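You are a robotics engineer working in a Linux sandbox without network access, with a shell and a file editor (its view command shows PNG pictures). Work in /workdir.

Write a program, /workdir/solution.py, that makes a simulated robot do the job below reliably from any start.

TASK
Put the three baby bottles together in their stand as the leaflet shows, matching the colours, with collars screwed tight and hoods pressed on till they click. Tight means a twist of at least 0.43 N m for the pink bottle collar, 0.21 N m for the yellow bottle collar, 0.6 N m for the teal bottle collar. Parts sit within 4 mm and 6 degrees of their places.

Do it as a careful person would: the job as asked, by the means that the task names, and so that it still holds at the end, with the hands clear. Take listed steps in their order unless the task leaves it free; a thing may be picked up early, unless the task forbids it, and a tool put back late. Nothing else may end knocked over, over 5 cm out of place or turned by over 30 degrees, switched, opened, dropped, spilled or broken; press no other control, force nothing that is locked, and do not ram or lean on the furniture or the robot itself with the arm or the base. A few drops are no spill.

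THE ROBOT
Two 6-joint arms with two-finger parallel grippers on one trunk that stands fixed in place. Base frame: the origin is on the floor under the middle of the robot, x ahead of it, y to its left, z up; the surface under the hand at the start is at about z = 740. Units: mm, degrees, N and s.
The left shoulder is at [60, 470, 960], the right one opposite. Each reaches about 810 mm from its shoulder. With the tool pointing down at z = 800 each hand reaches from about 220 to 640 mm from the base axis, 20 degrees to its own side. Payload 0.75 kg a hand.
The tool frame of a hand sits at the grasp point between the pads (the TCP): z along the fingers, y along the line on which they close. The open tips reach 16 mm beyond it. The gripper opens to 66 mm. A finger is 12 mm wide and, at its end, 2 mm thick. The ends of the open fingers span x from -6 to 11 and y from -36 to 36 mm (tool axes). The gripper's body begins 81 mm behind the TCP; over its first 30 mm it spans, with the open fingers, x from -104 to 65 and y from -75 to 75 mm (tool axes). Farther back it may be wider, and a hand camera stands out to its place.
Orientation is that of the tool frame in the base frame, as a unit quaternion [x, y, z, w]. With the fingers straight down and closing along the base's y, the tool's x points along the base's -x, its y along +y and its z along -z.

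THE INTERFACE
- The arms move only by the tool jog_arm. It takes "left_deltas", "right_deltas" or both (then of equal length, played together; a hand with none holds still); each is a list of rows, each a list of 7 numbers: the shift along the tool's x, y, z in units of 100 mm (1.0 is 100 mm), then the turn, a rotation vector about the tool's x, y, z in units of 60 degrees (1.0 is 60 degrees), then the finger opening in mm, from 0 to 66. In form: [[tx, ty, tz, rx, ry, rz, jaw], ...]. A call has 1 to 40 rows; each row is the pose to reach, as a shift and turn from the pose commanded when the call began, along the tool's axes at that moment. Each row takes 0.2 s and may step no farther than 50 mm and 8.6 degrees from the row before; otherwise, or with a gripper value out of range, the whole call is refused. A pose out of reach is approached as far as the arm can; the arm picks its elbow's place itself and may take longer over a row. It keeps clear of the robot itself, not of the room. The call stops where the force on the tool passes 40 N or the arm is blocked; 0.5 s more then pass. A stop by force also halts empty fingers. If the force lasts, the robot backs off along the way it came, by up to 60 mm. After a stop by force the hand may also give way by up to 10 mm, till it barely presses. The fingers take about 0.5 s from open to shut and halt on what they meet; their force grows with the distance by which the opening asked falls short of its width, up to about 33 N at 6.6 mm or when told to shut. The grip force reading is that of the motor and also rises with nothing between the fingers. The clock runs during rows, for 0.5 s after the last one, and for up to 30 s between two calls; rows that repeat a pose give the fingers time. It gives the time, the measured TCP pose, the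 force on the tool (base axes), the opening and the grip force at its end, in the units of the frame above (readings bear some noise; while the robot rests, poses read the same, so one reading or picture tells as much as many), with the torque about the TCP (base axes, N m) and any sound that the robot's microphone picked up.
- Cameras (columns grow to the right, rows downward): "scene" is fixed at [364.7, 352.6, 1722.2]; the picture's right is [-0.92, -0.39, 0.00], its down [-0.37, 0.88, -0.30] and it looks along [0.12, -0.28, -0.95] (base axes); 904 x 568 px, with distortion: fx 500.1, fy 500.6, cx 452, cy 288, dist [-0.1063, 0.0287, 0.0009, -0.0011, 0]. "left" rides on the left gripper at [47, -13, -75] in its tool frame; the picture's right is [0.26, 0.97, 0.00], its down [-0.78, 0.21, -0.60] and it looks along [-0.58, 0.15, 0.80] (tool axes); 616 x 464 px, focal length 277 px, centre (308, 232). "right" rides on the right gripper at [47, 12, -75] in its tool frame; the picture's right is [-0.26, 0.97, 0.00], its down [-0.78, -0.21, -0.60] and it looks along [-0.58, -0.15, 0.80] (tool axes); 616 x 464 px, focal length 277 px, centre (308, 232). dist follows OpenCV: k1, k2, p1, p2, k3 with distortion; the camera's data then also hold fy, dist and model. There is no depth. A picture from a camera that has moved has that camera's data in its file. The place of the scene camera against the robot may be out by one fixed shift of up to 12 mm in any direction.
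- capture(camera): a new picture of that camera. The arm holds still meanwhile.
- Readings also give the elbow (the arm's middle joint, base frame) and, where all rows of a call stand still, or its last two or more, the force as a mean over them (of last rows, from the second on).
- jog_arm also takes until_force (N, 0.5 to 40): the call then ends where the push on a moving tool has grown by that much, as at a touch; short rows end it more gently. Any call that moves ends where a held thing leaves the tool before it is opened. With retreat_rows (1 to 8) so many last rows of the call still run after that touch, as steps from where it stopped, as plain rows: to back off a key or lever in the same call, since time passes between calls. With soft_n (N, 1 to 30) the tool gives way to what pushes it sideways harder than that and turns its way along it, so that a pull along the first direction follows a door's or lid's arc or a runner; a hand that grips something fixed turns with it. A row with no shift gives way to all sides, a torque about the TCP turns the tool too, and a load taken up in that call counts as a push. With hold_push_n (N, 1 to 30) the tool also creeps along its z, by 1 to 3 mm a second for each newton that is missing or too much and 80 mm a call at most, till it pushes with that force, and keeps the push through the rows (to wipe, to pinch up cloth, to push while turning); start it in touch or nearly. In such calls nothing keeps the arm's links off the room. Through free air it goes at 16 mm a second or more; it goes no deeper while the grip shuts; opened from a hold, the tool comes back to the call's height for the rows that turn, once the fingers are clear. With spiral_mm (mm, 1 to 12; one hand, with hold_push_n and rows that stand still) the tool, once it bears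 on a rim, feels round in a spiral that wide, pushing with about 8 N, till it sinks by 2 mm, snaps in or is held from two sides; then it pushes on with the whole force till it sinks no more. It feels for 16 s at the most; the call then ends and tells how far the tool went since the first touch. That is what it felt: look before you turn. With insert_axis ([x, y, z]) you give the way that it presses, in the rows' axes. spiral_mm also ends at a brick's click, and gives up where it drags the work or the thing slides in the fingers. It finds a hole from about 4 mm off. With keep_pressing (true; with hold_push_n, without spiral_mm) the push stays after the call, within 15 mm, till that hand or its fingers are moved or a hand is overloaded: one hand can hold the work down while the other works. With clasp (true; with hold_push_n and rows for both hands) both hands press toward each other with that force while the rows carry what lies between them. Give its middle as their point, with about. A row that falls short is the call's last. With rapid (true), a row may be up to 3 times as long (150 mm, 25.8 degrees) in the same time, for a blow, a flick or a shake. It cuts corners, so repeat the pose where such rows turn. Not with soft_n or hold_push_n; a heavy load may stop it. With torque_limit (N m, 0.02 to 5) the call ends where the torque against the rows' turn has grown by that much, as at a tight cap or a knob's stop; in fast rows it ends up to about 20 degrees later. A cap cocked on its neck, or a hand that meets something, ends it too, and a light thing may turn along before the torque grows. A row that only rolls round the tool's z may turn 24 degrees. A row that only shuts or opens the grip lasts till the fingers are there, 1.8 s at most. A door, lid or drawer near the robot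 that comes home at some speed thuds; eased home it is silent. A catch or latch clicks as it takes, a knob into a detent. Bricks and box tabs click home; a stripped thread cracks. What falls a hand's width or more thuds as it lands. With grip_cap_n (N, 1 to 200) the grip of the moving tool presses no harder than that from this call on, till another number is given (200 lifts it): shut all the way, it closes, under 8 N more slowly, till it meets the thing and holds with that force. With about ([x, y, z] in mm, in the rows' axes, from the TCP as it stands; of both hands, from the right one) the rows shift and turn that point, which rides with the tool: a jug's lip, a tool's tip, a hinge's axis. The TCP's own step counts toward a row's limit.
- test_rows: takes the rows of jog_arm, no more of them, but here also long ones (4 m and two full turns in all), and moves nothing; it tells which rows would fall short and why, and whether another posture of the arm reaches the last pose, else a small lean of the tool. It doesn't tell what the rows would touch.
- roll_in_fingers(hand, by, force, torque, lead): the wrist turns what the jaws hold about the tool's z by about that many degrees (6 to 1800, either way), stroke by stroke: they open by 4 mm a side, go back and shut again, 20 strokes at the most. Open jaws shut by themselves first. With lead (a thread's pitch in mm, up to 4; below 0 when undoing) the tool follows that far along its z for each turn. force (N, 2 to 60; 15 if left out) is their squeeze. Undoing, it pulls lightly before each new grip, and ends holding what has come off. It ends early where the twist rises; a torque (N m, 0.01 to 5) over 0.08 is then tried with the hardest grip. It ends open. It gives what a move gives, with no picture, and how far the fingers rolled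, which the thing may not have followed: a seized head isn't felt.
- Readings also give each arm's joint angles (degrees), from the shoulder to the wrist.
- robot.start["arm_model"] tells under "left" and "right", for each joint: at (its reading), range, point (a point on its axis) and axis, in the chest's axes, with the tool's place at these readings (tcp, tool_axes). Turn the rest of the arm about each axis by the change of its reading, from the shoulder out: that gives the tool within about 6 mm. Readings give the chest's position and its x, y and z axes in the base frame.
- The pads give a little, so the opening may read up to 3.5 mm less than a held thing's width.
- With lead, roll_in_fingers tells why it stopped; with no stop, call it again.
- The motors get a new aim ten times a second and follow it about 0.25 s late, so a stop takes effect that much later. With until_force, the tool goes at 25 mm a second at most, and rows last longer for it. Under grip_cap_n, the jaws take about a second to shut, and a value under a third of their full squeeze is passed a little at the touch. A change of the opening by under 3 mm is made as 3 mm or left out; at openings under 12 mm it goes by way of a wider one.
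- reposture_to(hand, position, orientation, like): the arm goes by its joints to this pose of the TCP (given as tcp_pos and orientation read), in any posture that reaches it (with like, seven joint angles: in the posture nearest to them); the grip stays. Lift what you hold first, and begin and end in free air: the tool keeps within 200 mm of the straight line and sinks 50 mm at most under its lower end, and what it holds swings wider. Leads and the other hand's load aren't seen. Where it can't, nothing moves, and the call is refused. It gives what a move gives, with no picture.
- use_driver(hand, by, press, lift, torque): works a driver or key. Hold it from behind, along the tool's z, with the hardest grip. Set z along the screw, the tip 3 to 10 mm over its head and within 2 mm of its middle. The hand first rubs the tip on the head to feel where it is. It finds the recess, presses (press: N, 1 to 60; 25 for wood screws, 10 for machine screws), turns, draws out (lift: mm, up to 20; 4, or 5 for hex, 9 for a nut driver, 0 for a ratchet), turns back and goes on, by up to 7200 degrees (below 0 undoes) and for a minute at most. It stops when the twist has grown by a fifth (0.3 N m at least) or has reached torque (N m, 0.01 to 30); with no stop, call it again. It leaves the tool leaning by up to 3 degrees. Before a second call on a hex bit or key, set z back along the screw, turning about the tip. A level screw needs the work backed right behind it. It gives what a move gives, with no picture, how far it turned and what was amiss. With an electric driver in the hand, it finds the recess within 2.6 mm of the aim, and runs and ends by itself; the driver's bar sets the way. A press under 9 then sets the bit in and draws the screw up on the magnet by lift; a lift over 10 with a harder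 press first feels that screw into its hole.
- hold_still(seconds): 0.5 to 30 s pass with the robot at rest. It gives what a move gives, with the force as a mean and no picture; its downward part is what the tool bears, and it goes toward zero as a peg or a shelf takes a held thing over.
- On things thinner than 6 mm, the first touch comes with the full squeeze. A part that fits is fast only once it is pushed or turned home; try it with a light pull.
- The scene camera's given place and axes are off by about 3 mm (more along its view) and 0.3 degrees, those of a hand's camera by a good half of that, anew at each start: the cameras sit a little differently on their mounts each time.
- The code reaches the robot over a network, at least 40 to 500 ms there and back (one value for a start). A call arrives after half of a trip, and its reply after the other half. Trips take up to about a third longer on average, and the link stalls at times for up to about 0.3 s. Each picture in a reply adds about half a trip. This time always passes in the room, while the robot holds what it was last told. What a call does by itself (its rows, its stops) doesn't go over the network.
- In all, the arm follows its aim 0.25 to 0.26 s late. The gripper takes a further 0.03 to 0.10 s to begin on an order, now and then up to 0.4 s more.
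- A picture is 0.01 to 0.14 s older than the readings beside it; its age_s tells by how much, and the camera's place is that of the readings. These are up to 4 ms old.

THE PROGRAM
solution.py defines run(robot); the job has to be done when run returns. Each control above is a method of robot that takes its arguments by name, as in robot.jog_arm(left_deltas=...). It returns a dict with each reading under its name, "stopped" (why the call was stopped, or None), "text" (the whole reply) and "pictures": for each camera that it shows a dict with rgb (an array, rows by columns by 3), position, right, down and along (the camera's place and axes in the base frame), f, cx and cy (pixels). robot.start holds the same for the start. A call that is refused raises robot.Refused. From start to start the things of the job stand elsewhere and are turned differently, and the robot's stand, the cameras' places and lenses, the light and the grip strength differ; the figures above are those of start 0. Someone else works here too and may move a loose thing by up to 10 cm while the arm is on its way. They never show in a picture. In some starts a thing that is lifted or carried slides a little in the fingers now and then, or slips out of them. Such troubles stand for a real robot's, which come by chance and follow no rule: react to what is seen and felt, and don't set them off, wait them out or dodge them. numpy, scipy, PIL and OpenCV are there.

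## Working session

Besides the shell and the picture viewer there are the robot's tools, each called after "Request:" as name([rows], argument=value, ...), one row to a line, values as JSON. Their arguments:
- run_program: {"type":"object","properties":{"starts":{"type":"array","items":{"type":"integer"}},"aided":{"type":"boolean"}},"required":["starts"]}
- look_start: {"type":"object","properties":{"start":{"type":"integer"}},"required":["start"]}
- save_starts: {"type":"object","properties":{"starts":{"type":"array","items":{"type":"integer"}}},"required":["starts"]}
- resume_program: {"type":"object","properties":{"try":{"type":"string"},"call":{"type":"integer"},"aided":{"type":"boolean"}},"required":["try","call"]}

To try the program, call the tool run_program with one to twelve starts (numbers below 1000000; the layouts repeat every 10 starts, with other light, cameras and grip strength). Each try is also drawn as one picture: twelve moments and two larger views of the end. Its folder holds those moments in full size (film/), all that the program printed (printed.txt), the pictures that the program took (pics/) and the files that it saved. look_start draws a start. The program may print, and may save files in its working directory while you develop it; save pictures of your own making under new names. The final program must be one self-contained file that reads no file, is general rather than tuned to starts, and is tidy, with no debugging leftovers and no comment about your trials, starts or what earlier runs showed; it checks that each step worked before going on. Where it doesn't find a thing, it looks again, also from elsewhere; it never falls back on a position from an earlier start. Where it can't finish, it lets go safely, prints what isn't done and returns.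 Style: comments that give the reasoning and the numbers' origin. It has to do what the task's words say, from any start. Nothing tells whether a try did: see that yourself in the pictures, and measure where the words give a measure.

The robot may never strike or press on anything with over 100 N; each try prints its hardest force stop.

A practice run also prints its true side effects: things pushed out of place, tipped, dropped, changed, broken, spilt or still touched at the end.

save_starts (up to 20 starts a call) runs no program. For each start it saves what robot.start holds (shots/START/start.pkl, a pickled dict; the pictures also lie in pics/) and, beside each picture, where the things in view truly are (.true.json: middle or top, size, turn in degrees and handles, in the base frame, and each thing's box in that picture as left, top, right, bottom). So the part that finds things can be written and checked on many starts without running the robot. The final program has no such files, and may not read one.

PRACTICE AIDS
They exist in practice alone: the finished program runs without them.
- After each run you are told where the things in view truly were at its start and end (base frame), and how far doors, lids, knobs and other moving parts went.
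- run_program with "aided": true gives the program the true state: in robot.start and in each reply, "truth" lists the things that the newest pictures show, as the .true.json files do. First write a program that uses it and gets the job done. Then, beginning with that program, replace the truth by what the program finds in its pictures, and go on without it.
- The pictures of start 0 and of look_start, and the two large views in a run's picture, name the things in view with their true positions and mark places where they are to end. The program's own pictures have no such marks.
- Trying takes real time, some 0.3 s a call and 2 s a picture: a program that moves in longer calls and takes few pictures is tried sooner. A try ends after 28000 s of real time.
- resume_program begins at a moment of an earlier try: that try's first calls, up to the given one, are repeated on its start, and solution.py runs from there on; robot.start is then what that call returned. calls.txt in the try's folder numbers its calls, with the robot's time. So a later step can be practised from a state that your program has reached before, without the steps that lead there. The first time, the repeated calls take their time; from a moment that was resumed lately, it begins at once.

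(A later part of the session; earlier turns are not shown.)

```bash
cd /workdir && wc -l src/* && cat src/i_stand.py
```

```text
    82 src/a_head.py
   212 src/b_shapes.py
    73 src/c_belief.py
   241 src/d_arm.py
   262 src/e_vision.py
   205 src/f_world.py
   146 src/g_moves.py
   122 src/h_find.py
   196 src/i_stand.py
   242 src/j_parts.py
   193 src/k_job.py
  1974 total


# ----------------------------------------------------------------------------------------------------- the stand

class Setter(Finder):
    """Screwing takes both hands, so the stand is slid to where both reach all of its wells, and afterwards back."""
    LOW = 57.                       # a bottle in its well is held at this height, which just clears the stand
    PIVOT = 155.                    # led sideways by an end well, the stand is seen to turn so far past its middle

    def holding(self, well, axes, ignore):
        """The pose from which the right hand moves in to hold the bottle in a well, or None; `axes` are the stand's."""
        off = np.radians([0, -8, 8, -16, 16])
        axes = pointing(self.across(axes, self.right.bearing(well)) + off, 80 * DEG)
        tcp = well + (WELL_FLOOR + self.LOW) * UP - 3 * axes[..., 2]
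        way = np.linspace(0, 1, 5)[:, None] * (35 * UP - 70 * axes[:, None, :, 2])
        i, _ = self.choose(self.right, tcp, axes, abs(off) * 5, way, 66, ignore, 1., 8.)
        return None if i is None else (tcp[i] + way[i, -1], axes[i])

    def hold(self, arm, bottle, start, axes):
        """Takes hold of a bottle in its well from the side, coming from `start`."""
        arm.jaw = 66.
        self.travel(arm, arm.inverse(start, axes))
        before = bottle.point()
        self.look(arm.camera, self.other(arm).camera)
        if not bottle.seen or norm(bottle.point() - before) > 8:
            raise Failed(f'the {bottle.name} is not where it was', bottle)
        self.shift(arm, bottle.point(self.LOW) - 3 * axes[:, 2], axes, 8., within=1.5)
        arm.grip(0)
        if not 48 < arm.gap < 56:
            raise Failed(f'the fingers missed the {bottle.name}', bottle)

    def workable(self, at, axes, spare=0.):
        """Whether, with the stand there, the left hand can stand upright over each well and the right can hold."""
        wells = at + self.stand.shape.wells @ axes.T
        if norm((wells - self.left.shoulder)[:, :2]).max() > 560 - spare:       # its reach above a teat is 575
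            return False
        if norm((wells - self.right.shoulder)[:, :2]).max() > 700 - spare:      # for collars, at a tilt of 40 degrees
            return False
        ignore = [self.left, *self.left.fingers, self.stand] + [thing for thing in self.things if thing.part
                                                                and (thing.kind != 'hood' or thing.seated)]
        return len(self.twists) == 3 or all(self.holding(well, axes, ignore) for well in wells)

    def elbow_room(self, ats, axes):
        """The stand's clearance from what lies on the table, for each of many poses."""
        rim = self.stand.skin[self.stand.skin[:, 2] < 15]
        ignore = [TABLE, self.stand, *self.arms, *self.left.fingers, *self.right.fingers]
        return self.room(ats[:, None] + rim @ axes.swapaxes(1, 2), ignore + [t for t in self.things if t.seated])

    def near_well(self, arm):
        """The end well that is nearer to the arm, in the stand's frame."""
        at, axes = self.stand.pose()
        return min(self.stand.shape.wells[::2], key=lambda well: norm(at + axes @ well - arm.shoulder))

    def work_poses(self, well):
        """Free and workable poses of the stand with this well toward the robot, the best first.

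        A row that points at the robot, a little left of the middle, is as near as can be to both shoulders.
        """
        offs = np.mgrid[-20:61:10, -40:101:20, -30:21:10].reshape(3, -1).T
        for dx, dy, yaw in offs[np.argsort(norm(offs / [20, 20, 10]), kind='stable')]:
            at, axes = np.array([345 + dx, 90 + dy, TABLE_Z]), about_z((170 + yaw) * DEG - heading(well))
            if self.elbow_room(at[None], axes[None])[0] > 10 and self.workable(at, axes, 15):
                yield at, axes

    def drags(self, well):
        """Ways of the stand to a work pose, as positions and axes. The well leads and the rest trails behind it."""
        at, axes = self.stand.pose()
        t = np.linspace(0, 1, 46)
        for goal, last in self.work_poses(well):
            swing, a, b = heading((last @ axes.T)[:, 0]), at + axes @ well, goal + last @ well
            for power, bulge in ((1, 0), (.7, 0), (1.5, 0), (1, 40), (1, -40), (1.5, 40), (.7, -40)):
                turned = about_z(swing * (t ** power if power >= 1 else 1 - (1 - t) ** (1 / power))) @ axes
                aside = np.outer(4 * t * (1 - t) * bulge, unit(np.cross(UP, b - a)))
                ats = a + np.outer(t, b - a) + aside - turned @ well
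                room = self.elbow_room(ats, turned)
                if (room > np.minimum(room[0] - 3 + 15 * t, 12)).all():
                    yield ats, turned

    def plan_drag(self):
        """An arm, a way for the stand, and a grip on it (a point and tool axes in its frame).

        Where no grip lasts all along a way, it takes the longest stretch, and the next drag goes on from there.
        """
        best, best_cost = None, 40      # each of a way's 46 poses that is not reached costs 1
        for arm in self.arms:
            well, ignore = self.near_well(arm), self.unhindered(arm, self.stand)
            walls = [well + unit(well) * 37.5, well + [0, 35, 0], well - [0, 35, 0]]    # the middles of its thin walls
            for ats, turned in islice(self.drags(well), 12):
                for wall, side, tilt in product(walls, (90, -90), (0, 15, 30)):
                    local = pointing(heading(wall - well) + side * DEG, tilt * DEG)
                    point = wall + 27 * UP - local @ [3.5, 0, 8]
                    path = arm.inverse(ats + turned @ point + [[0 * UP], [50 * UP]], turned @ local).swapaxes(0, 1)
                    smooth = abs(np.diff(path, axis=0, prepend=path[:1])).max(2) < 10 * DEG
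                    path = leading(path, (arm.allows(path, 8 * DEG) & smooth).all(1))
                    cost = lambda: len(ats) - len(path) + self.strain(path[:, 0]).max(initial=0) + tilt / 15
                    if cost() < best_cost:
                        path = leading(path, self.clearance(arm, path, 40, ignore).min(1) > 5)
                    if cost() < best_cost:
                        best, best_cost = (arm, ats[:len(path)], turned[:len(path)], point, local), cost()
                if best and len(best[1]) == len(ats):
                    return best
        if not best:
            raise Failed('there is no way to bring the stand within reach of both hands', self.stand)
        return best

    def bring_stand(self):
        """Slides the empty stand toward the reach of both hands, by the wall of an end well."""
        stand, (arm, ats, turned, point, local) = self.stand, self.plan_drag()
        self.park(self.other(arm))
        arm.jaw = 42.
        self.travel(arm, arm.inverse(ats[0] + turned[0] @ point + 50 * UP, turned[0] @ local))
        self.look(arm.camera)
        at, axes = stand.pose()
        if not stand.seen or norm(at - ats[0]) > 8:
            raise Failed('the stand is not where it was', stand)
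        self.shift(arm, at + axes @ point, axes @ local, 8., within=2.)
        arm.grip(0)
        if not 10 < arm.gap < 22:
            raise Failed('the fingers missed the wall of the well', stand)
        self.home = self.home or (at, axes)
        self.go(arm, arm.inverse(ats + turned @ point + np.linspace(at - ats[0], 0, len(ats)), turned @ local))
        stand.put(None, ats[-1], turned[-1], (6, 6, .2), (.05, .05, 4), ats[-1] + turned[-1] @ point)
        arm.grip(36)
        self.shift(arm, arm.pose()[0] + 50 * UP)
        self.review_stand(arm)

    def review_stand(self, arm):
        self.inspect(arm, self.stand.point(30), arm.bearing(self.stand.point()), 25 * DEG, 320)
        self.look(arm.camera, self.overhead)
        if not self.stand.seen:
            raise Failed('the stand has not followed the hand', self.stand)

    def swing(self, end, target):
        """The stand's positions and axes as one of its pivots swings round the other to a point, or draws it along."""
        at, axes = self.stand.pose()
        pivot, t, span = at - axes @ end, np.linspace(0, 1, 16), 2 * norm(end)
        angles = heading(axes @ end) + t * wrap(heading(target - pivot) - heading(axes @ end))
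        radii = span + t * max(norm(target - pivot) - span, 0)          # pushed, it would jackknife
        leads, yaws = pivot + about_z(angles)[..., 0] * radii[:, None], []
        for lead in leads:
            pivot = lead + span * unit(pivot - lead)
            yaws.append(heading(lead - pivot) - heading(end))
        return leads - about_z(yaws) @ end, about_z(yaws)

    def shunts(self, bottle, goal):
        """The ways for either arm to lead this end bottle toward the stand's goal, as (what is left to do, plan)."""
        stand, now = self.stand, (self.stand.at, self.stand.axes)
        pivot = self.PIVOT * unit(bottle.seat * [1, 1, 0])
        ats, turned = self.swing(pivot, goal[0] + goal[1] @ pivot)
        room = self.elbow_room(ats, turned)
        left = sum(norm(ats + turned @ end - goal[0] - goal[1] @ end) for end in (pivot, -pivot))
        axes = pointing(*mesh(np.arange(0, 360, 10) * DEG, np.radians([64, 70, 76])))   # any steeper meets the hood
        for arm in self.arms:
            # Each grip is tried at each pose of the way, and drawn back from there.
            tcp = (ats + turned @ bottle.seat + self.LOW * UP)[:, None, None] - axes[..., 2] * [[[3]], [[73]]]
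            postures = arm.inverse(tcp, axes)
            smooth = abs(np.diff(postures, axis=0, prepend=postures[:1, :1].repeat(2, 1))).max(-1) < 40 * DEG
            cost = np.where(arm.allows(postures, 5 * DEG) & smooth & (abs(postures[..., 4]) > 15 * DEG),
                            self.strain(postures), np.inf).max(1)
            for k in range(len(ats)):
                cost[k] = cost[:k + 1].max(0)
                alive = np.flatnonzero(cost[k] < np.inf)
                if not len(alive) or room[k] < min(room[0] - 1, 12):
                    break
                stand.at, stand.axes = ats[k], turned[k]
                clear = self.clearance(arm, postures[k, :, alive], 66, self.unhindered(arm, bottle)).min(1)
                stand.at, stand.axes = now
                cost[k, alive] = np.maximum(cost[k, alive], np.where(clear > 3, (12 - clear) / 2, np.inf))
                i = cost[k].argmin()
                if left[k] < left[0] - 10:
                    yield left[k] + 5 * cost[k, i], (arm, bottle, ats[:k + 1], turned[:k + 1], axes[i])

    def plan_shunt(self, goal):
        """The arguments of the `shunt` that brings the stand nearest to a pose, or None."""
        ways = [way for bottle in self.bottles.values() if bottle.seat[0] for way in self.shunts(bottle, goal)]
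        return min([(np.inf, None)] + ways, key=lambda way: way[0])[1]

    def shunt(self, arm, bottle, ats, turned, axes):
        """Slides one end of the filled stand through these poses, by the bottle in it."""
        points = ats + turned @ bottle.seat + self.LOW * UP - 3 * axes[:, 2]
        self.park(self.other(arm))
        self.hold(arm, bottle, points[0] - 70 * axes[:, 2], axes)
        self.home = self.home or self.stand.pose()
        # Half steps keep it slow; the hand stays 1 mm low, so as not to lift the bottle in its well.
        points = np.repeat(points + arm.pose()[0] - points[0] - UP, 2, axis=0)
        self.go(arm, arm.inverse((points[1:] + points[:-1]) / 2, axes), free=False)
        self.stand.put(None, ats[-1], turned[-1], (5, 5, .2), (.05, .05, 5), points[-1])
        arm.grip(66)
        self.withdraw(arm, 70)
        self.review_stand(arm)

    def astray(self, share):
        """Whether the stand is out of its first place by more than this share of the 50 mm and 30 degrees allowed."""
        at, axes = self.stand.pose()
        return self.home and (norm(at - self.home[0]) > share * 50
                              or axes[:, 0] @ self.home[1][:, 0] < np.cos(share * 30 * DEG))
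```

```bash
cd /workdir && cat src/k_job.py && cat dev/rand.py && cat dev/build.sh
```

```text
# -------------------------------------------------------------------------------------------------------- the job

class Job(Fitter):
    TIGHT = dict(pink=.43, yellow=.21, teal=.6)     # N m, from the task
    STEPS = 60                      # the job has about 25 steps; the rest are for making good what goes wrong
    REPEATS = 5                     # how often it gets over the very same setback

    def stroke(self, goal, pace):
        """Turns the gripped collar through the wrist's range, or till the twist reaches the goal. Gives its peak."""
        arm, peak, wary, stale = self.left, 0., 0, 0
        while arm.read[5] < 148 * DEG and peak < goal and stale < 20:
            if wary:
                # The wrist winds up by 0.2 N m a degree, so the last of the way goes in small steps.
                stopped = arm.roll(DEG, DEG)
                wary = 10 if arm.torque[2] > .15 else wary - 1
                stale = stale + 1 if .15 < arm.torque[2] < peak else 0      # no gain: one of the grips slips
            else:
                stopped = arm.roll(min(152 * DEG - arm.read[5], 39 * pace), pace, torque_limit=.12)
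                wary = 10 if stopped or arm.torque[2] > .2 else 0
            peak = max(peak, arm.torque[2])
            if stopped == 'out of reach':
                break
        return peak

    def tighten(self, colour):
        """The right hand holds the bottle while the left screws its collar down."""
        arm, bottle, collar = self.left, self.bottles[colour], self.collars[colour]
        axes = pointing(arm.bearing(collar.point()) + 130 * DEG, 0)     # the wrist wound back for a long stroke
        arm.jaw = 62.
        if self.right.pose()[1][2, 2] < -.5:
            self.park(self.right)
        self.travel(arm, arm.inverse(collar.point(66), axes))
        self.look(arm.camera)
        if collar.missed:
            raise Failed(f'the {collar.name} is not where it was', collar)
        start = self.holding(bottle.point(-WELL_FLOOR), self.stand.pose()[1], [])
        if not start:
            raise Failed(f'the {bottle.name} cannot be held')
        self.hold(self.right, bottle, *start)
        # The wrist's own friction adds about 0.05 N m to the reading. It aims higher, as far as the grips hold.
        enough, goal, peak = self.TIGHT[colour] + .05, self.TIGHT[colour] + .22, 0.
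        for strokes in range(8):
            self.jostled(colour, 1.)
            self.look(arm.camera)
            if collar.missed:
                raise Failed(f'the {collar.name} is not on its bottle', collar)
            self.shift(arm, collar.point(17), pointing(heading(arm.pose()[1][:, 1]) - np.pi / 2, 0), 8., within=1.8)
            arm.grip(0)
            if not 42 < arm.gap < 49:
                raise Failed(f'the fingers missed the {collar.name}', collar)
            # The thread outlasts two strokes. Then it goes slowly, as a stop comes a quarter of a second late.
            peak = max(peak, self.stroke(goal, (5 if strokes < 2 else 1.5) * DEG))
            arm.grip(62)
            collar.loosen((.3, .3, 1.5), .5)
            if peak >= enough + .1 * (strokes < 4):
                break
            arm.roll(-130 * DEG - arm.read[5], 20 * DEG)
        self.shift(arm, collar.point(70))
        self.right.grip(66)
        self.shift(self.right, *start)
        self.jostled(colour, .3)
        self.look(self.right.camera, arm.camera)
        # A cocked collar resists too, but stays high.
        if peak < enough or not collar.seen or collar.at[2] > collar.seat[2] - THREAD / 2:
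            raise Failed(f'the {collar.name} does not come tight')
        self.twists[colour] = peak

    def press(self, colour):
        """Presses a hood home with the fingertips, a few newtons more at a time, till the microphone hears it."""
        arm, hood = self.left, self.hoods[colour]
        axes = pointing(arm.bearing(hood.point()), 8 * DEG)
        over = lambda height: hood.point(hood.shape.height + height) - axes @ Finger.TIP
        self.watch(self.right)
        arm.jaw = 12.
        self.travel(arm, arm.inverse(over(25), axes))
        self.look(arm.camera, self.right.camera)
        if not hood.seen or not hood.fits(*hood.pose()):
            raise Failed(f'the {hood.name} is not on its collar', hood)
        self.shift(arm, over(6), axes, 6., within=1.5)
        arm.heard = ''
        self.go(arm, arm.line(arm.q, over(-3), axes, 3.), free=False)
        # Each joint is aimed off by what a push straight down would bend it, so that the tips do not skid.
        aim, start, push = arm.aim, over(0), np.zeros(3)
        while 'snap' not in arm.heard and arm.force[2] < 36 and push[2] > -60:
            push += np.r_[.5 * (start - arm.pose()[0])[:2], -3]
            if arm.command(np.array([aim + push @ arm.jacobian(arm.q)[:3] / arm.STIFFNESS] * 2)):
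                break
        arm.command(np.linspace(arm.aim, aim, 6)[1:])
        self.shift(arm, over(30), axes)
        self.jostled(colour, .3)
        if 'snap' not in arm.heard:
            raise Failed(f'the {hood.name} did not click', hood)
        self.clicked.add(colour)

    def check(self):
        """A last look from both sides; the teats were seen before the hoods covered them."""
        for arm in self.arms:
            self.watch(arm)
        self.look(self.left.camera, self.right.camera)
        for thing in self.things:
            if thing.part and thing.kind != 'teat' and not (thing.seen and thing.fits(*thing.pose())):
                raise Failed(f'the {thing.name} is not in its place', thing)

    def step(self):
        """Does the first thing in the leaflet's order that is still to do. Gives False once there is none."""
        loose = lambda parts: [part for part in parts.values() if not part.seated]
        now = self.stand.pose()
        if self.bottles['pink'].base is None:
            self.survey()
        elif len(loose(self.bottles)) == 3 and not self.workable(*now):
            self.bring_stand()
        elif parts := loose(self.bottles):
            self.fit_part(self.left, parts)
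        elif (self.undone() and not self.workable(*now)
              and (plan := self.plan_shunt(next(self.work_poses(self.near_well(self.left)), now)))):
            self.shunt(*plan)
        elif parts := loose(self.teats):
            self.fit_part(self.left, parts)
        elif parts := loose(self.collars):
            self.fit_part(self.right, parts)
        elif colours := [colour for colour in COLOURS if colour not in self.twists]:
            self.tighten(colours[0])
        elif parts := loose(self.hoods):
            self.fit_part(self.right, parts)
        elif colours := [colour for colour in COLOURS if colour not in self.clicked]:
            self.press(colours[0])
        elif self.astray(.5) and (plan := self.plan_shunt(self.home)):
            self.shunt(*plan)
        else:
            self.check()
            return False
        return True

    def free_hands(self, lost):
        """Leaves both hands empty, open and drawn back. What they held is added to `lost`."""
        for arm in self.arms:
            thing = arm.held
            if thing:
                lost.append(thing)
                # Empty fingers have shut by now; over the seat they may have caught what the part was to go on.
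                how = HANDLING[thing.kind]
                least = how.gaps[0] if norm(thing.point() - thing.goal()) < how.hover + 10 else 5
                if arm.gap > least:
                    self.go(arm, arm.sweep(arm.q, self.raised(arm, arm.q, 40), .3))
                    self.set_down(arm)
                else:
                    self.release(arm)
                    thing.known = False
            elif arm.jaw == 0:
                arm.grip(min(arm.gap + 22, 66))
            if self.clearance(arm, arm.q) < 15:
                self.withdraw(arm, 65)

    def undone(self):
        parts = [f'{thing.colour} {thing.kind} not seated' for thing in self.things if thing.part and not thing.seated]
        return (parts + [f'{colour} collar not tight' for colour in COLOURS if colour not in self.twists]
                + [f'{colour} hood not clicked' for colour in COLOURS if colour not in self.clicked])

    def run(self):
        lost, setbacks, shaken, checked = [], [], False, False
        troubles = Failed, self.robot.Refused, ValueError       # the last comes of sums with a pose out of reach
        for _ in range(self.STEPS):
            try:
                if shaken:
                    self.free_hands(lost)
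                while lost:
                    self.find(lost[-1])
                    lost = [thing for thing in lost if thing is not lost[-1]]
                shaken, checked = False, not self.step()
            except troubles as trouble:
                print('Setback:', trouble)
                setbacks.append(str(trouble))
                shaken, suspect = True, getattr(trouble, 'suspect', None)
                lost += [suspect] if suspect else []
            if checked or shaken and setbacks.count(setbacks[-1]) > self.REPEATS:
                break
        try:
            self.free_hands(lost)
            for arm in self.arms:
                self.park(arm)
        except troubles as trouble:
            print('The hands are not clear:', trouble)
        left = self.undone() + ['stand not back in its place'] * bool(self.astray(1)) + ['last check'] * (not checked)
        if left:
            print('Not done:', ', '.join(left))
        else:
            print('Done. Twists read:', ', '.join(f'{colour} {twist:.2f} N m' for colour, twist in self.twists.items()))


def run(robot):
    Job(robot).run()
# dry runs on random layouts
import sys; sys.path.insert(0,'/workdir/dev')
import dry as D, io, contextlib, copy
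from dry import *
base=load(4)
def layout(seed):
    r=np.random.default_rng(seed); U=r.uniform
    while True:
        sy=U(0,145); P=dict(stand=(U(440,610),sy,U(-130,-68)),L=(U(440,680),sy+U(235,305),U(-117,-72)),R=(U(410,590),sy-U(230,330),U(-115,-75)))
        if P['L'][1]>430: continue
        rim=Stand().skin(10); rim=rim[rim[:,2]<5]@about_z(P['stand'][2]*DEG).T+[*P['stand'][:2],0]
        if all(Tray().distance((rim-[*P[k][:2],0])@about_z(P[k][2]*DEG)).min()>12 for k in 'LR'): break
    tr=copy.deepcopy(base); trays={('L' if t['centre'][1]>0 else 'R'):copy.deepcopy(t) for t in tr if 'tray' in t['name']}
    for t in tr:
        if 'stand' in t['name']: t['centre'][:2],t['yaw']=P['stand'][:2],P['stand'][2]; continue
        k='L' if t['centre'][1]>100 else 'R'; o=trays[k]; d=P[k][2]-o['yaw']
        t['centre']=about_z(d*DEG)@(np.array(t['centre'])-o['centre'])+[*P[k][:2],o['centre'][2]]; t['yaw']+=d
    return tr,P
for seed in range(int(sys.argv[1]),int(sys.argv[2])):
    tr,P=layout(seed); D.load=lambda n:tr; out=io.StringIO()
    if len(sys.argv)>3: print(P); dry(4,True); continue
    with contextlib.redirect_stdout(out): dry(4)
    o=out.getvalue(); sb=[l[l.index('Setback'):] for l in o.splitlines() if 'Setback' in l]
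    print(seed,'OK' if 'Done.' in o else 'FAIL',[tuple(round(x) for x in p) for p in P.values()],'drags',o.count(' stand ['),'shunts',o.count('shunt'),o.split()[-1],sorted(set(sb)),o[o.index('Not done'):][:40] if 'Not done' in o else '',flush=True)
cd /workdir; if [ "$1" = final ]; then cat src/*.py > solution.py; else cat src/*.py dev/harness.py dev/state.py dev/trace.py > solution.py; fi; python3 -m py_compile solution.py
```

```bash
cd /workdir && cat src/a_head.py src/b_shapes.py src/c_belief.py
```

```text
"""Assembles three baby bottles in their stand.

Lengths are in mm and in the base frame; angles are in radians unless a name or a comment says degrees.
"""
from itertools import islice, permutations, product
from typing import NamedTuple

import cv2
import numpy as np
from scipy.spatial import ConvexHull
from scipy.spatial.transform import Rotation

DEG = np.pi / 180
UP = np.array([0., 0., 1.])


class Failed(Exception):
    """A step did not work. The text says why; `suspect` is a thing that may not be where it is believed to be."""

    def __init__(self, text, suspect=None):
        super().__init__(text)
        self.suspect = suspect


def norm(v):
    return np.linalg.norm(v, axis=-1)


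def unit(v):
    return v / (norm(v)[..., None] + 1e-12)


def turn(vector):
    return Rotation.from_rotvec(vector).as_matrix()


def turn_vector(matrix):
    return Rotation.from_matrix(matrix).as_rotvec()


def about(axis, angle):
    i, j = (axis + 1) % 3, (axis + 2) % 3
    matrix = np.zeros(np.shape(angle) + (3, 3))
    matrix[..., axis, axis] = 1
    matrix[..., i, i] = matrix[..., j, j] = np.cos(angle)
    matrix[..., j, i], matrix[..., i, j] = np.sin(angle), -np.sin(angle)
    return matrix


def about_y(angle):
    return about(1, angle)


def about_z(angle):
    return about(2, angle)


def pointing(yaw, tilt):
    """Tool axes with the fingers down, then swung by tilt toward the heading yaw; they close across that heading."""
    return about_z(yaw) @ about_y(np.pi - np.asarray(tilt))


def heading(v):
    return np.arctan2(v[..., 1], v[..., 0])


def wrap(angle):
    return (angle + np.pi) % (2 * np.pi) - np.pi


def mesh(*values):
    """All combinations of the values, as one flat array for each."""
    return [grid.ravel() for grid in np.meshgrid(*values, indexing='ij')]


def leading(items, good):
    """The items before the first one that is not good."""
    return items[np.cumprod(good) > 0]


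def skew(v):
    return np.cross(np.eye(3), v)


# -------------------------------------------------------------------------------------------------------- shapes
# Sizes are measured from pictures of the parts and of the hand.

TABLE_Z = 740.
TRAY_FLOOR = 5.
STAND_SIZE = np.array([270., 84., 36.])
WELL_PITCH, WELL_RADIUS, WELL_FLOOR = 88., 28., 6.
THREAD = 6.                         # a collar goes down by this much as it is screwed on, in a little over two turns
COLOURS = ('pink', 'yellow', 'teal')

# Each material's look as logarithms of brightness, red/green and blue/green, all against the table top.
PAINTS = dict(table=(0, 0, 0), pink=(-.25, .45, .21), yellow=(-.4, .18, -.9), teal=(-.6, -.6, 0),
              amber=(-.25, .17, -.53), wood=(.02, .1, -.25), tray=(-.8, -.08, .13), glass=(-.2, -.04, .045),
              black=(-1.7, .07, -.09))
PAINTS |= {f'dark {name}': np.add(PAINTS[name], (-.8, 0, 0)) for name in COLOURS + ('wood',)}
PAINT = {name: i for i, name in enumerate(PAINTS)}
LOOKS = np.array(list(PAINTS.values()))
SHADED = np.array([PAINT[f'dark {name}' if name in COLOURS else name] for name in PAINTS])
BEHIND = -1                         # stands for the paint of whatever lies behind an edge


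def ring(radius, height, count=24):
    angle = np.arange(count) * 2 * np.pi / count
    return np.c_[radius * np.cos(angle), radius * np.sin(angle), np.full(count, height)]


def box(xs, ys, zs):
    return np.array([(x, y, z) for x in xs for y in ys for z in zs], float)


def circle_edge(radius, height):
    points = ring(radius, height, 48)
    return points, np.cross(UP, points) * 2 * np.pi / 48


def straight_edge(a, b, step=5.):
    a, b = np.array(a, float), np.array(b, float)
    count = int(norm(b - a) / step) + 1
    return a + (np.arange(count)[:, None] + .5) / count * (b - a), np.tile((b - a) / count, (count, 1))


class Shape:
    """A union of convex solids, each given as (corners, paint). Holes are painted on: (middle, radius, paint, rim's).

    `edges(eye)` yields the lines that a camera at `eye` can see, as (points, steps along the line, paint inside,
    paint outside, which points count). The inside is on the left of the steps.
    """
    vagueness = .25                 # how far the real thing may differ from this model
    sheen = 0.                      # how far in from its outline a glossy thing mirrors the room, not its own paint

    def __init__(self, solids, holes=()):
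        self.holes, self.squash = holes, np.ones(3)     # a soft thing is seen scaled by this while it is gripped
        solids = solids + [(np.vstack([ring(radius, -.1), ring(radius, .1)]) + middle, paint)
                           for middle, radius, paint, _ in holes]
        planes = [np.unique(ConvexHull(corners).equations.round(4), axis=0) for corners, _ in solids]
        self.solids, self.paints = solids, np.array([PAINT[paint] for _, paint in solids])
        self.firsts = np.cumsum([0] + [len(p) for p in planes[:-1]])
        self.normals, self.offsets = np.vstack(planes)[:, :3], np.vstack(planes)[:, 3]
        self.corners = np.vstack([corners for corners, _ in solids])
        self.middle, self.half = (self.corners.min(0) + self.corners.max(0)) / 2, np.ptp(self.corners, axis=0) / 2
        self.radius = norm(self.corners - self.middle).max()

    def skin(self, step):
        """Points all over the surface, about a step apart."""
        points = [self.corners]
        for corners, _ in self.solids:
            for a, b, c in corners[ConvexHull(corners).simplices]:
                t = np.linspace(0, 1, int(2 * max(norm(b - a), norm(c - a)) / step) + 2)
                points += [a + u * (b - a) + t[t <= 1.001 - u, None] * (c - a) for u in t]
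        points = np.vstack(points)
        return points[np.unique((points / step).round(), axis=0, return_index=True)[1]]

    def edges(self, eye):
        for middle, radius, paint, rim in self.holes:
            points, steps = circle_edge(radius, 0)
            yield points + middle, -steps if middle[2] else steps, rim, paint, True

    def distance(self, points):
        """Never more than the true distance; the bounding box cuts off the reach of sharp corners."""
        planes = np.maximum.reduceat(points @ self.normals.T + self.offsets, self.firsts, axis=-1).min(-1)
        return np.maximum(planes, (abs(points - self.middle) - self.half).max(-1))

    def hit(self, eye, rays):
        """How far each ray goes till it enters the shape, and the paint there."""
        normals = self.normals / self.squash
        slope = rays @ normals.T + 1e-9
        depth = -(normals @ eye + self.offsets) / slope
        enter = np.maximum.reduceat(np.where(slope < 0, depth, 0), self.firsts, axis=1)
        leave = np.minimum.reduceat(np.where(slope > 0, depth, np.inf), self.firsts, axis=1)
        depth = np.where((enter > 0) & (enter < leave), enter, np.inf)
        return depth.min(1), self.paints[depth.argmin(1)]


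class Turned(Shape):
    """A body of revolution, from (radius, height) points; each stretch has the paint last named."""

    def __init__(self, *profile, holes=(), sheen=0.):
        self.profile, self.skins, self.sheen = [], [], sheen
        for item in profile:
            if isinstance(item, str):
                paint = item
            else:
                self.profile.append(item)
                self.skins.append(paint)
        self.stretches = list(zip(self.profile, self.profile[1:], self.skins[1:]))
        self.height = self.profile[-1][1]
        super().__init__([(np.vstack([ring(*a), ring(*b)]), paint) for a, b, paint in self.stretches if b[1] > a[1]],
                         holes)

    def edges(self, eye):
        yield from super().edges(eye)
        around, away, last = unit(ring(1, 0, 48)), norm(eye[:2]) + 1e-6, None
        for (r0, z0), (r1, z1), paint in self.stretches:
            rise, taper = z1 - z0, r0 - r1
            front = rise * (around @ eye - r0) + taper * (eye[2] - z0) > 0
            if last:
                points, steps = circle_edge(r0, z0)
                yield points, steps, paint, None, front & ~last[0]
                yield points, -steps, last[1], None, last[0] & ~front
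                yield points, steps, paint, last[1], front & last[0] & (paint != last[1])
            last = front, paint
            cosine = (r0 - taper * (eye[2] - z0) / rise) / away if rise > 2 else 1
            for side in (1, -1) if abs(cosine) < 1 else ():
                out = about_z(heading(eye) + side * np.arccos(cosine))[:, 0]
                points, steps = straight_edge(r0 * out + z0 * UP, r1 * out + z1 * UP, 3.)
                yield points, side * steps, paint, None, True


class Stand(Shape):
    def __init__(self):
        x, y, z = STAND_SIZE / [2, 2, 1]
        self.outline = np.array([(x, y, 0), (-x, y, 0), (-x, -y, 0), (x, -y, 0)])
        self.wells = np.outer([-1, 0, 1], [WELL_PITCH, 0, 0])
        super().__init__([(box((-x, x), (-y, y), (z - .1, z)), 'wood'), (box((-x, x), (-y, y), (0, z - .1)), 'dark wood')],
                         [(well + z * UP, WELL_RADIUS, 'dark wood', 'wood') for well in self.wells])

    def edges(self, eye):
        yield from super().edges(eye)
        top = STAND_SIZE[2] * UP
        for a, b in zip(self.outline, np.roll(self.outline, -1, axis=0)):
            front = np.cross(b - a, UP) @ (eye - a) > 0
            yield *straight_edge(a + top, b + top), 'wood', 'dark wood' if front else None, True
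            yield *straight_edge(a, b), 'dark wood', None, front


class Tray(Shape):
    vagueness = 1.
    HALF, RIM, CORNER = np.array([85., 130., 0.]), 12.4, 20.4

    def __init__(self):
        bends = ring(self.CORNER, 0, 12)
        self.outline = np.vstack([np.roll(bends, -3 * i, axis=0)[:4] + (self.HALF - self.CORNER) * [x, y, 0]
                                  for i, (x, y) in enumerate(((1, 1), (-1, 1), (-1, -1), (1, -1)))])
        slab = lambda corners, top: (np.vstack([corners, corners + top * UP]), 'tray')
        sides = [np.roll(self.outline, -4 * i - 2, axis=0)[:4] for i in range(4)]
        super().__init__([slab(self.outline, TRAY_FLOOR)] + [slab(side, self.RIM) for side in sides])

    def edges(self, eye):
        """Only the rim's far sides: the near ones merge with their shadows."""
        rim = self.outline + self.RIM * UP
        for a, b in zip(rim, np.roll(rim, -1, axis=0)):
            yield *straight_edge(a, b, 8.), 'tray', None, unit(np.cross(b - a, UP)) @ unit(eye - a) < .15


class Finger(Shape):
    """In tool axes, with the pad's face at y = 0; `side` is the sign of y on which the finger lies."""
    vagueness = .15
    BLADE = np.array([(8.4, 0, 15.6), (-1, -.1, 16.95), (8.33, 2.51, 15.64), (-1, 2.5, 16.9),
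                      (21, 4, -43), (-22.24, 5.65, -43), (20.62, 26.43, -43), (-22, 26.4, -43)])
    TIP = BLADE[:2].mean(0)
    ROOT = np.vstack([BLADE[4:], box((-26, 29), (5, 32), (-51, -72))])

    def __init__(self, side):
        self.side = side
        super().__init__([(corners * [1, side, 1], 'black') for corners in (self.BLADE, self.ROOT)])

    def edges(self, eye):
        """The two long edges that stand out as the hand's own camera sees them."""
        corners = self.BLADE * [1, self.side, 1]
        for a, b in ((6, 2), (1, 5)):
            points, steps = straight_edge(corners[a], corners[b], 3.)
            yield points, self.side * steps, 'black', None, (points[:, 2] > -18) & (points[:, 2] < 14)


def part_shape(kind, colour):
    hole = lambda height, radius: (height * UP, radius, f'dark {colour}', colour)
    return {'bottle': lambda: Turned('glass', (0, 0), (27, 0), (27, 69.1), colour, (27, 84.4), 'glass', (17.5, 103.6),
                                     (17.5, 118.3), (0, 118.3)),
            'teat': lambda: Turned('amber', (0, 0), (12.5, 0), (12.5, 7.4), (17.5, 7.4), (17.5, 10.2), (12.5, 10.2),
                                   (12.5, 19.6), (5, 30.4), (5, 40.6), (2.8, 43), (0, 43)),
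            'collar': lambda: Turned(colour, (0, 0), (23.7, 0), (23.7, 12.8), (20.4, 12.8), (20.4, 18), (19, 20),
                                     (0, 20), holes=[hole(20, 13.4), hole(0, 19.5)]),
            'hood': lambda: Turned(colour, (0, 0), (23.1, 0), (22.4, 30.2), (20.7, 38), (15, 43.1), (0, 43.1),
                                   sheen=2.5),
            }[kind]()


# The gripper's body in tool axes: slide rail, spare camera block, wrist, and the camera on its own side.
def palm_shape(side):
    return Shape([(corners, 'black') for corners in (
        box((-28, 32), (-76, 76), (-120, -72)), box((-111, -25), (-22, 22), (-130, -81)),
        box((-30, 30), (-32, 32), (-230, -120)), box((25, 66), (-2 * side, 28 * side), (-97, -70)))])


def link_shape(length):
    return Shape([(np.vstack([ring(45, -35, 8), ring(45, length + 35, 8)]), 'black')])


TABLE = Shape([(box((175, 1000), (-900, 900), (TABLE_Z - 50, TABLE_Z)), 'table')])
PLATFORM = Shape([(box((-300, 175), (-700, 700), (600, 833)), 'black')])       # what the arms stand on


# ------------------------------------------------------------------------------------------- what is known, and how well

class Belief:
    """The errors of all poses and of both arms form one Gaussian, so a look at one thing also tells of the others.

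    Each member owns some of its columns, and can `nudge` itself by a correction.
    """

    def __init__(self):
        self.cov, self.members = np.zeros((0, 0)), []

    def enrol(self, member, sigmas):
        first = len(self.cov)
        self.cov = np.pad(self.cov, (0, len(sigmas)))
        self.cov[first:, first:] = np.diag(np.square(sigmas))
        self.members.append(member)
        return slice(first, len(self.cov))

    def nudge(self, correction):
        for member in self.members:
            member.nudge(correction[member.columns])


class Body:
    """Something with a pose in the frame of its parent: an arm, another body, or None for the base frame."""

    def __init__(self, belief, name, shape=None, paint='black'):
        self.belief, self.name, self.shape, self.paint = belief, name, shape, paint
        self.columns = belief.enrol(self, np.zeros(6))
        self.parent, self.at, self.axes = None, np.zeros(3), np.eye(3)

    def put(self, parent, at, axes, shift, swing, pivot=None):
        """Starts afresh at a pose, with the doubts given as for `loosen`."""
        self.parent, self.at, self.axes = parent, np.array(at, float), axes
        self.belief.cov[self.columns] = self.belief.cov[:, self.columns] = 0
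        return self.loosen(shift, swing, pivot)

    def loosen(self, shift, swing, pivot=None):
        """Adds doubt: sigmas along, and in degrees about, the parent's axes; the swing is about `pivot`."""
        root = np.eye(6)
        if pivot is not None:
            root[:3, 3:] = skew(pivot - self.at)
        root = root * np.r_[shift * np.ones(3), swing * np.full(3, DEG)]
        self.belief.cov[self.columns, self.columns] += root @ root.T
        return self

    def nudge(self, correction):
        self.at, self.axes = self.at + correction[:3], turn(correction[3:]) @ self.axes

    def frame(self):
        return self.parent.pose() if self.parent else (np.zeros(3), np.eye(3))

    def pose(self):
        at, axes = self.frame()
        return at + axes @ self.at, axes @ self.axes

    def point(self, height=0.):
        at, axes = self.pose()
        return at + height * axes[:, 2]

    def middle(self):
        at, axes = self.pose()
        return at + axes @ self.shape.middle

    def motion(self, point):
        """How the errors shift a point that rides on this body (three rows), and turn the body (three rows)."""
        jac = self.parent.motion(point) if self.parent else np.zeros((6, len(self.belief.cov)))
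        at, axes = self.frame()
        lever = skew(at + axes @ self.at - point)
        jac[:, self.columns] += np.block([[axes, lever @ axes], [np.zeros((3, 3)), axes]])
        return jac
```

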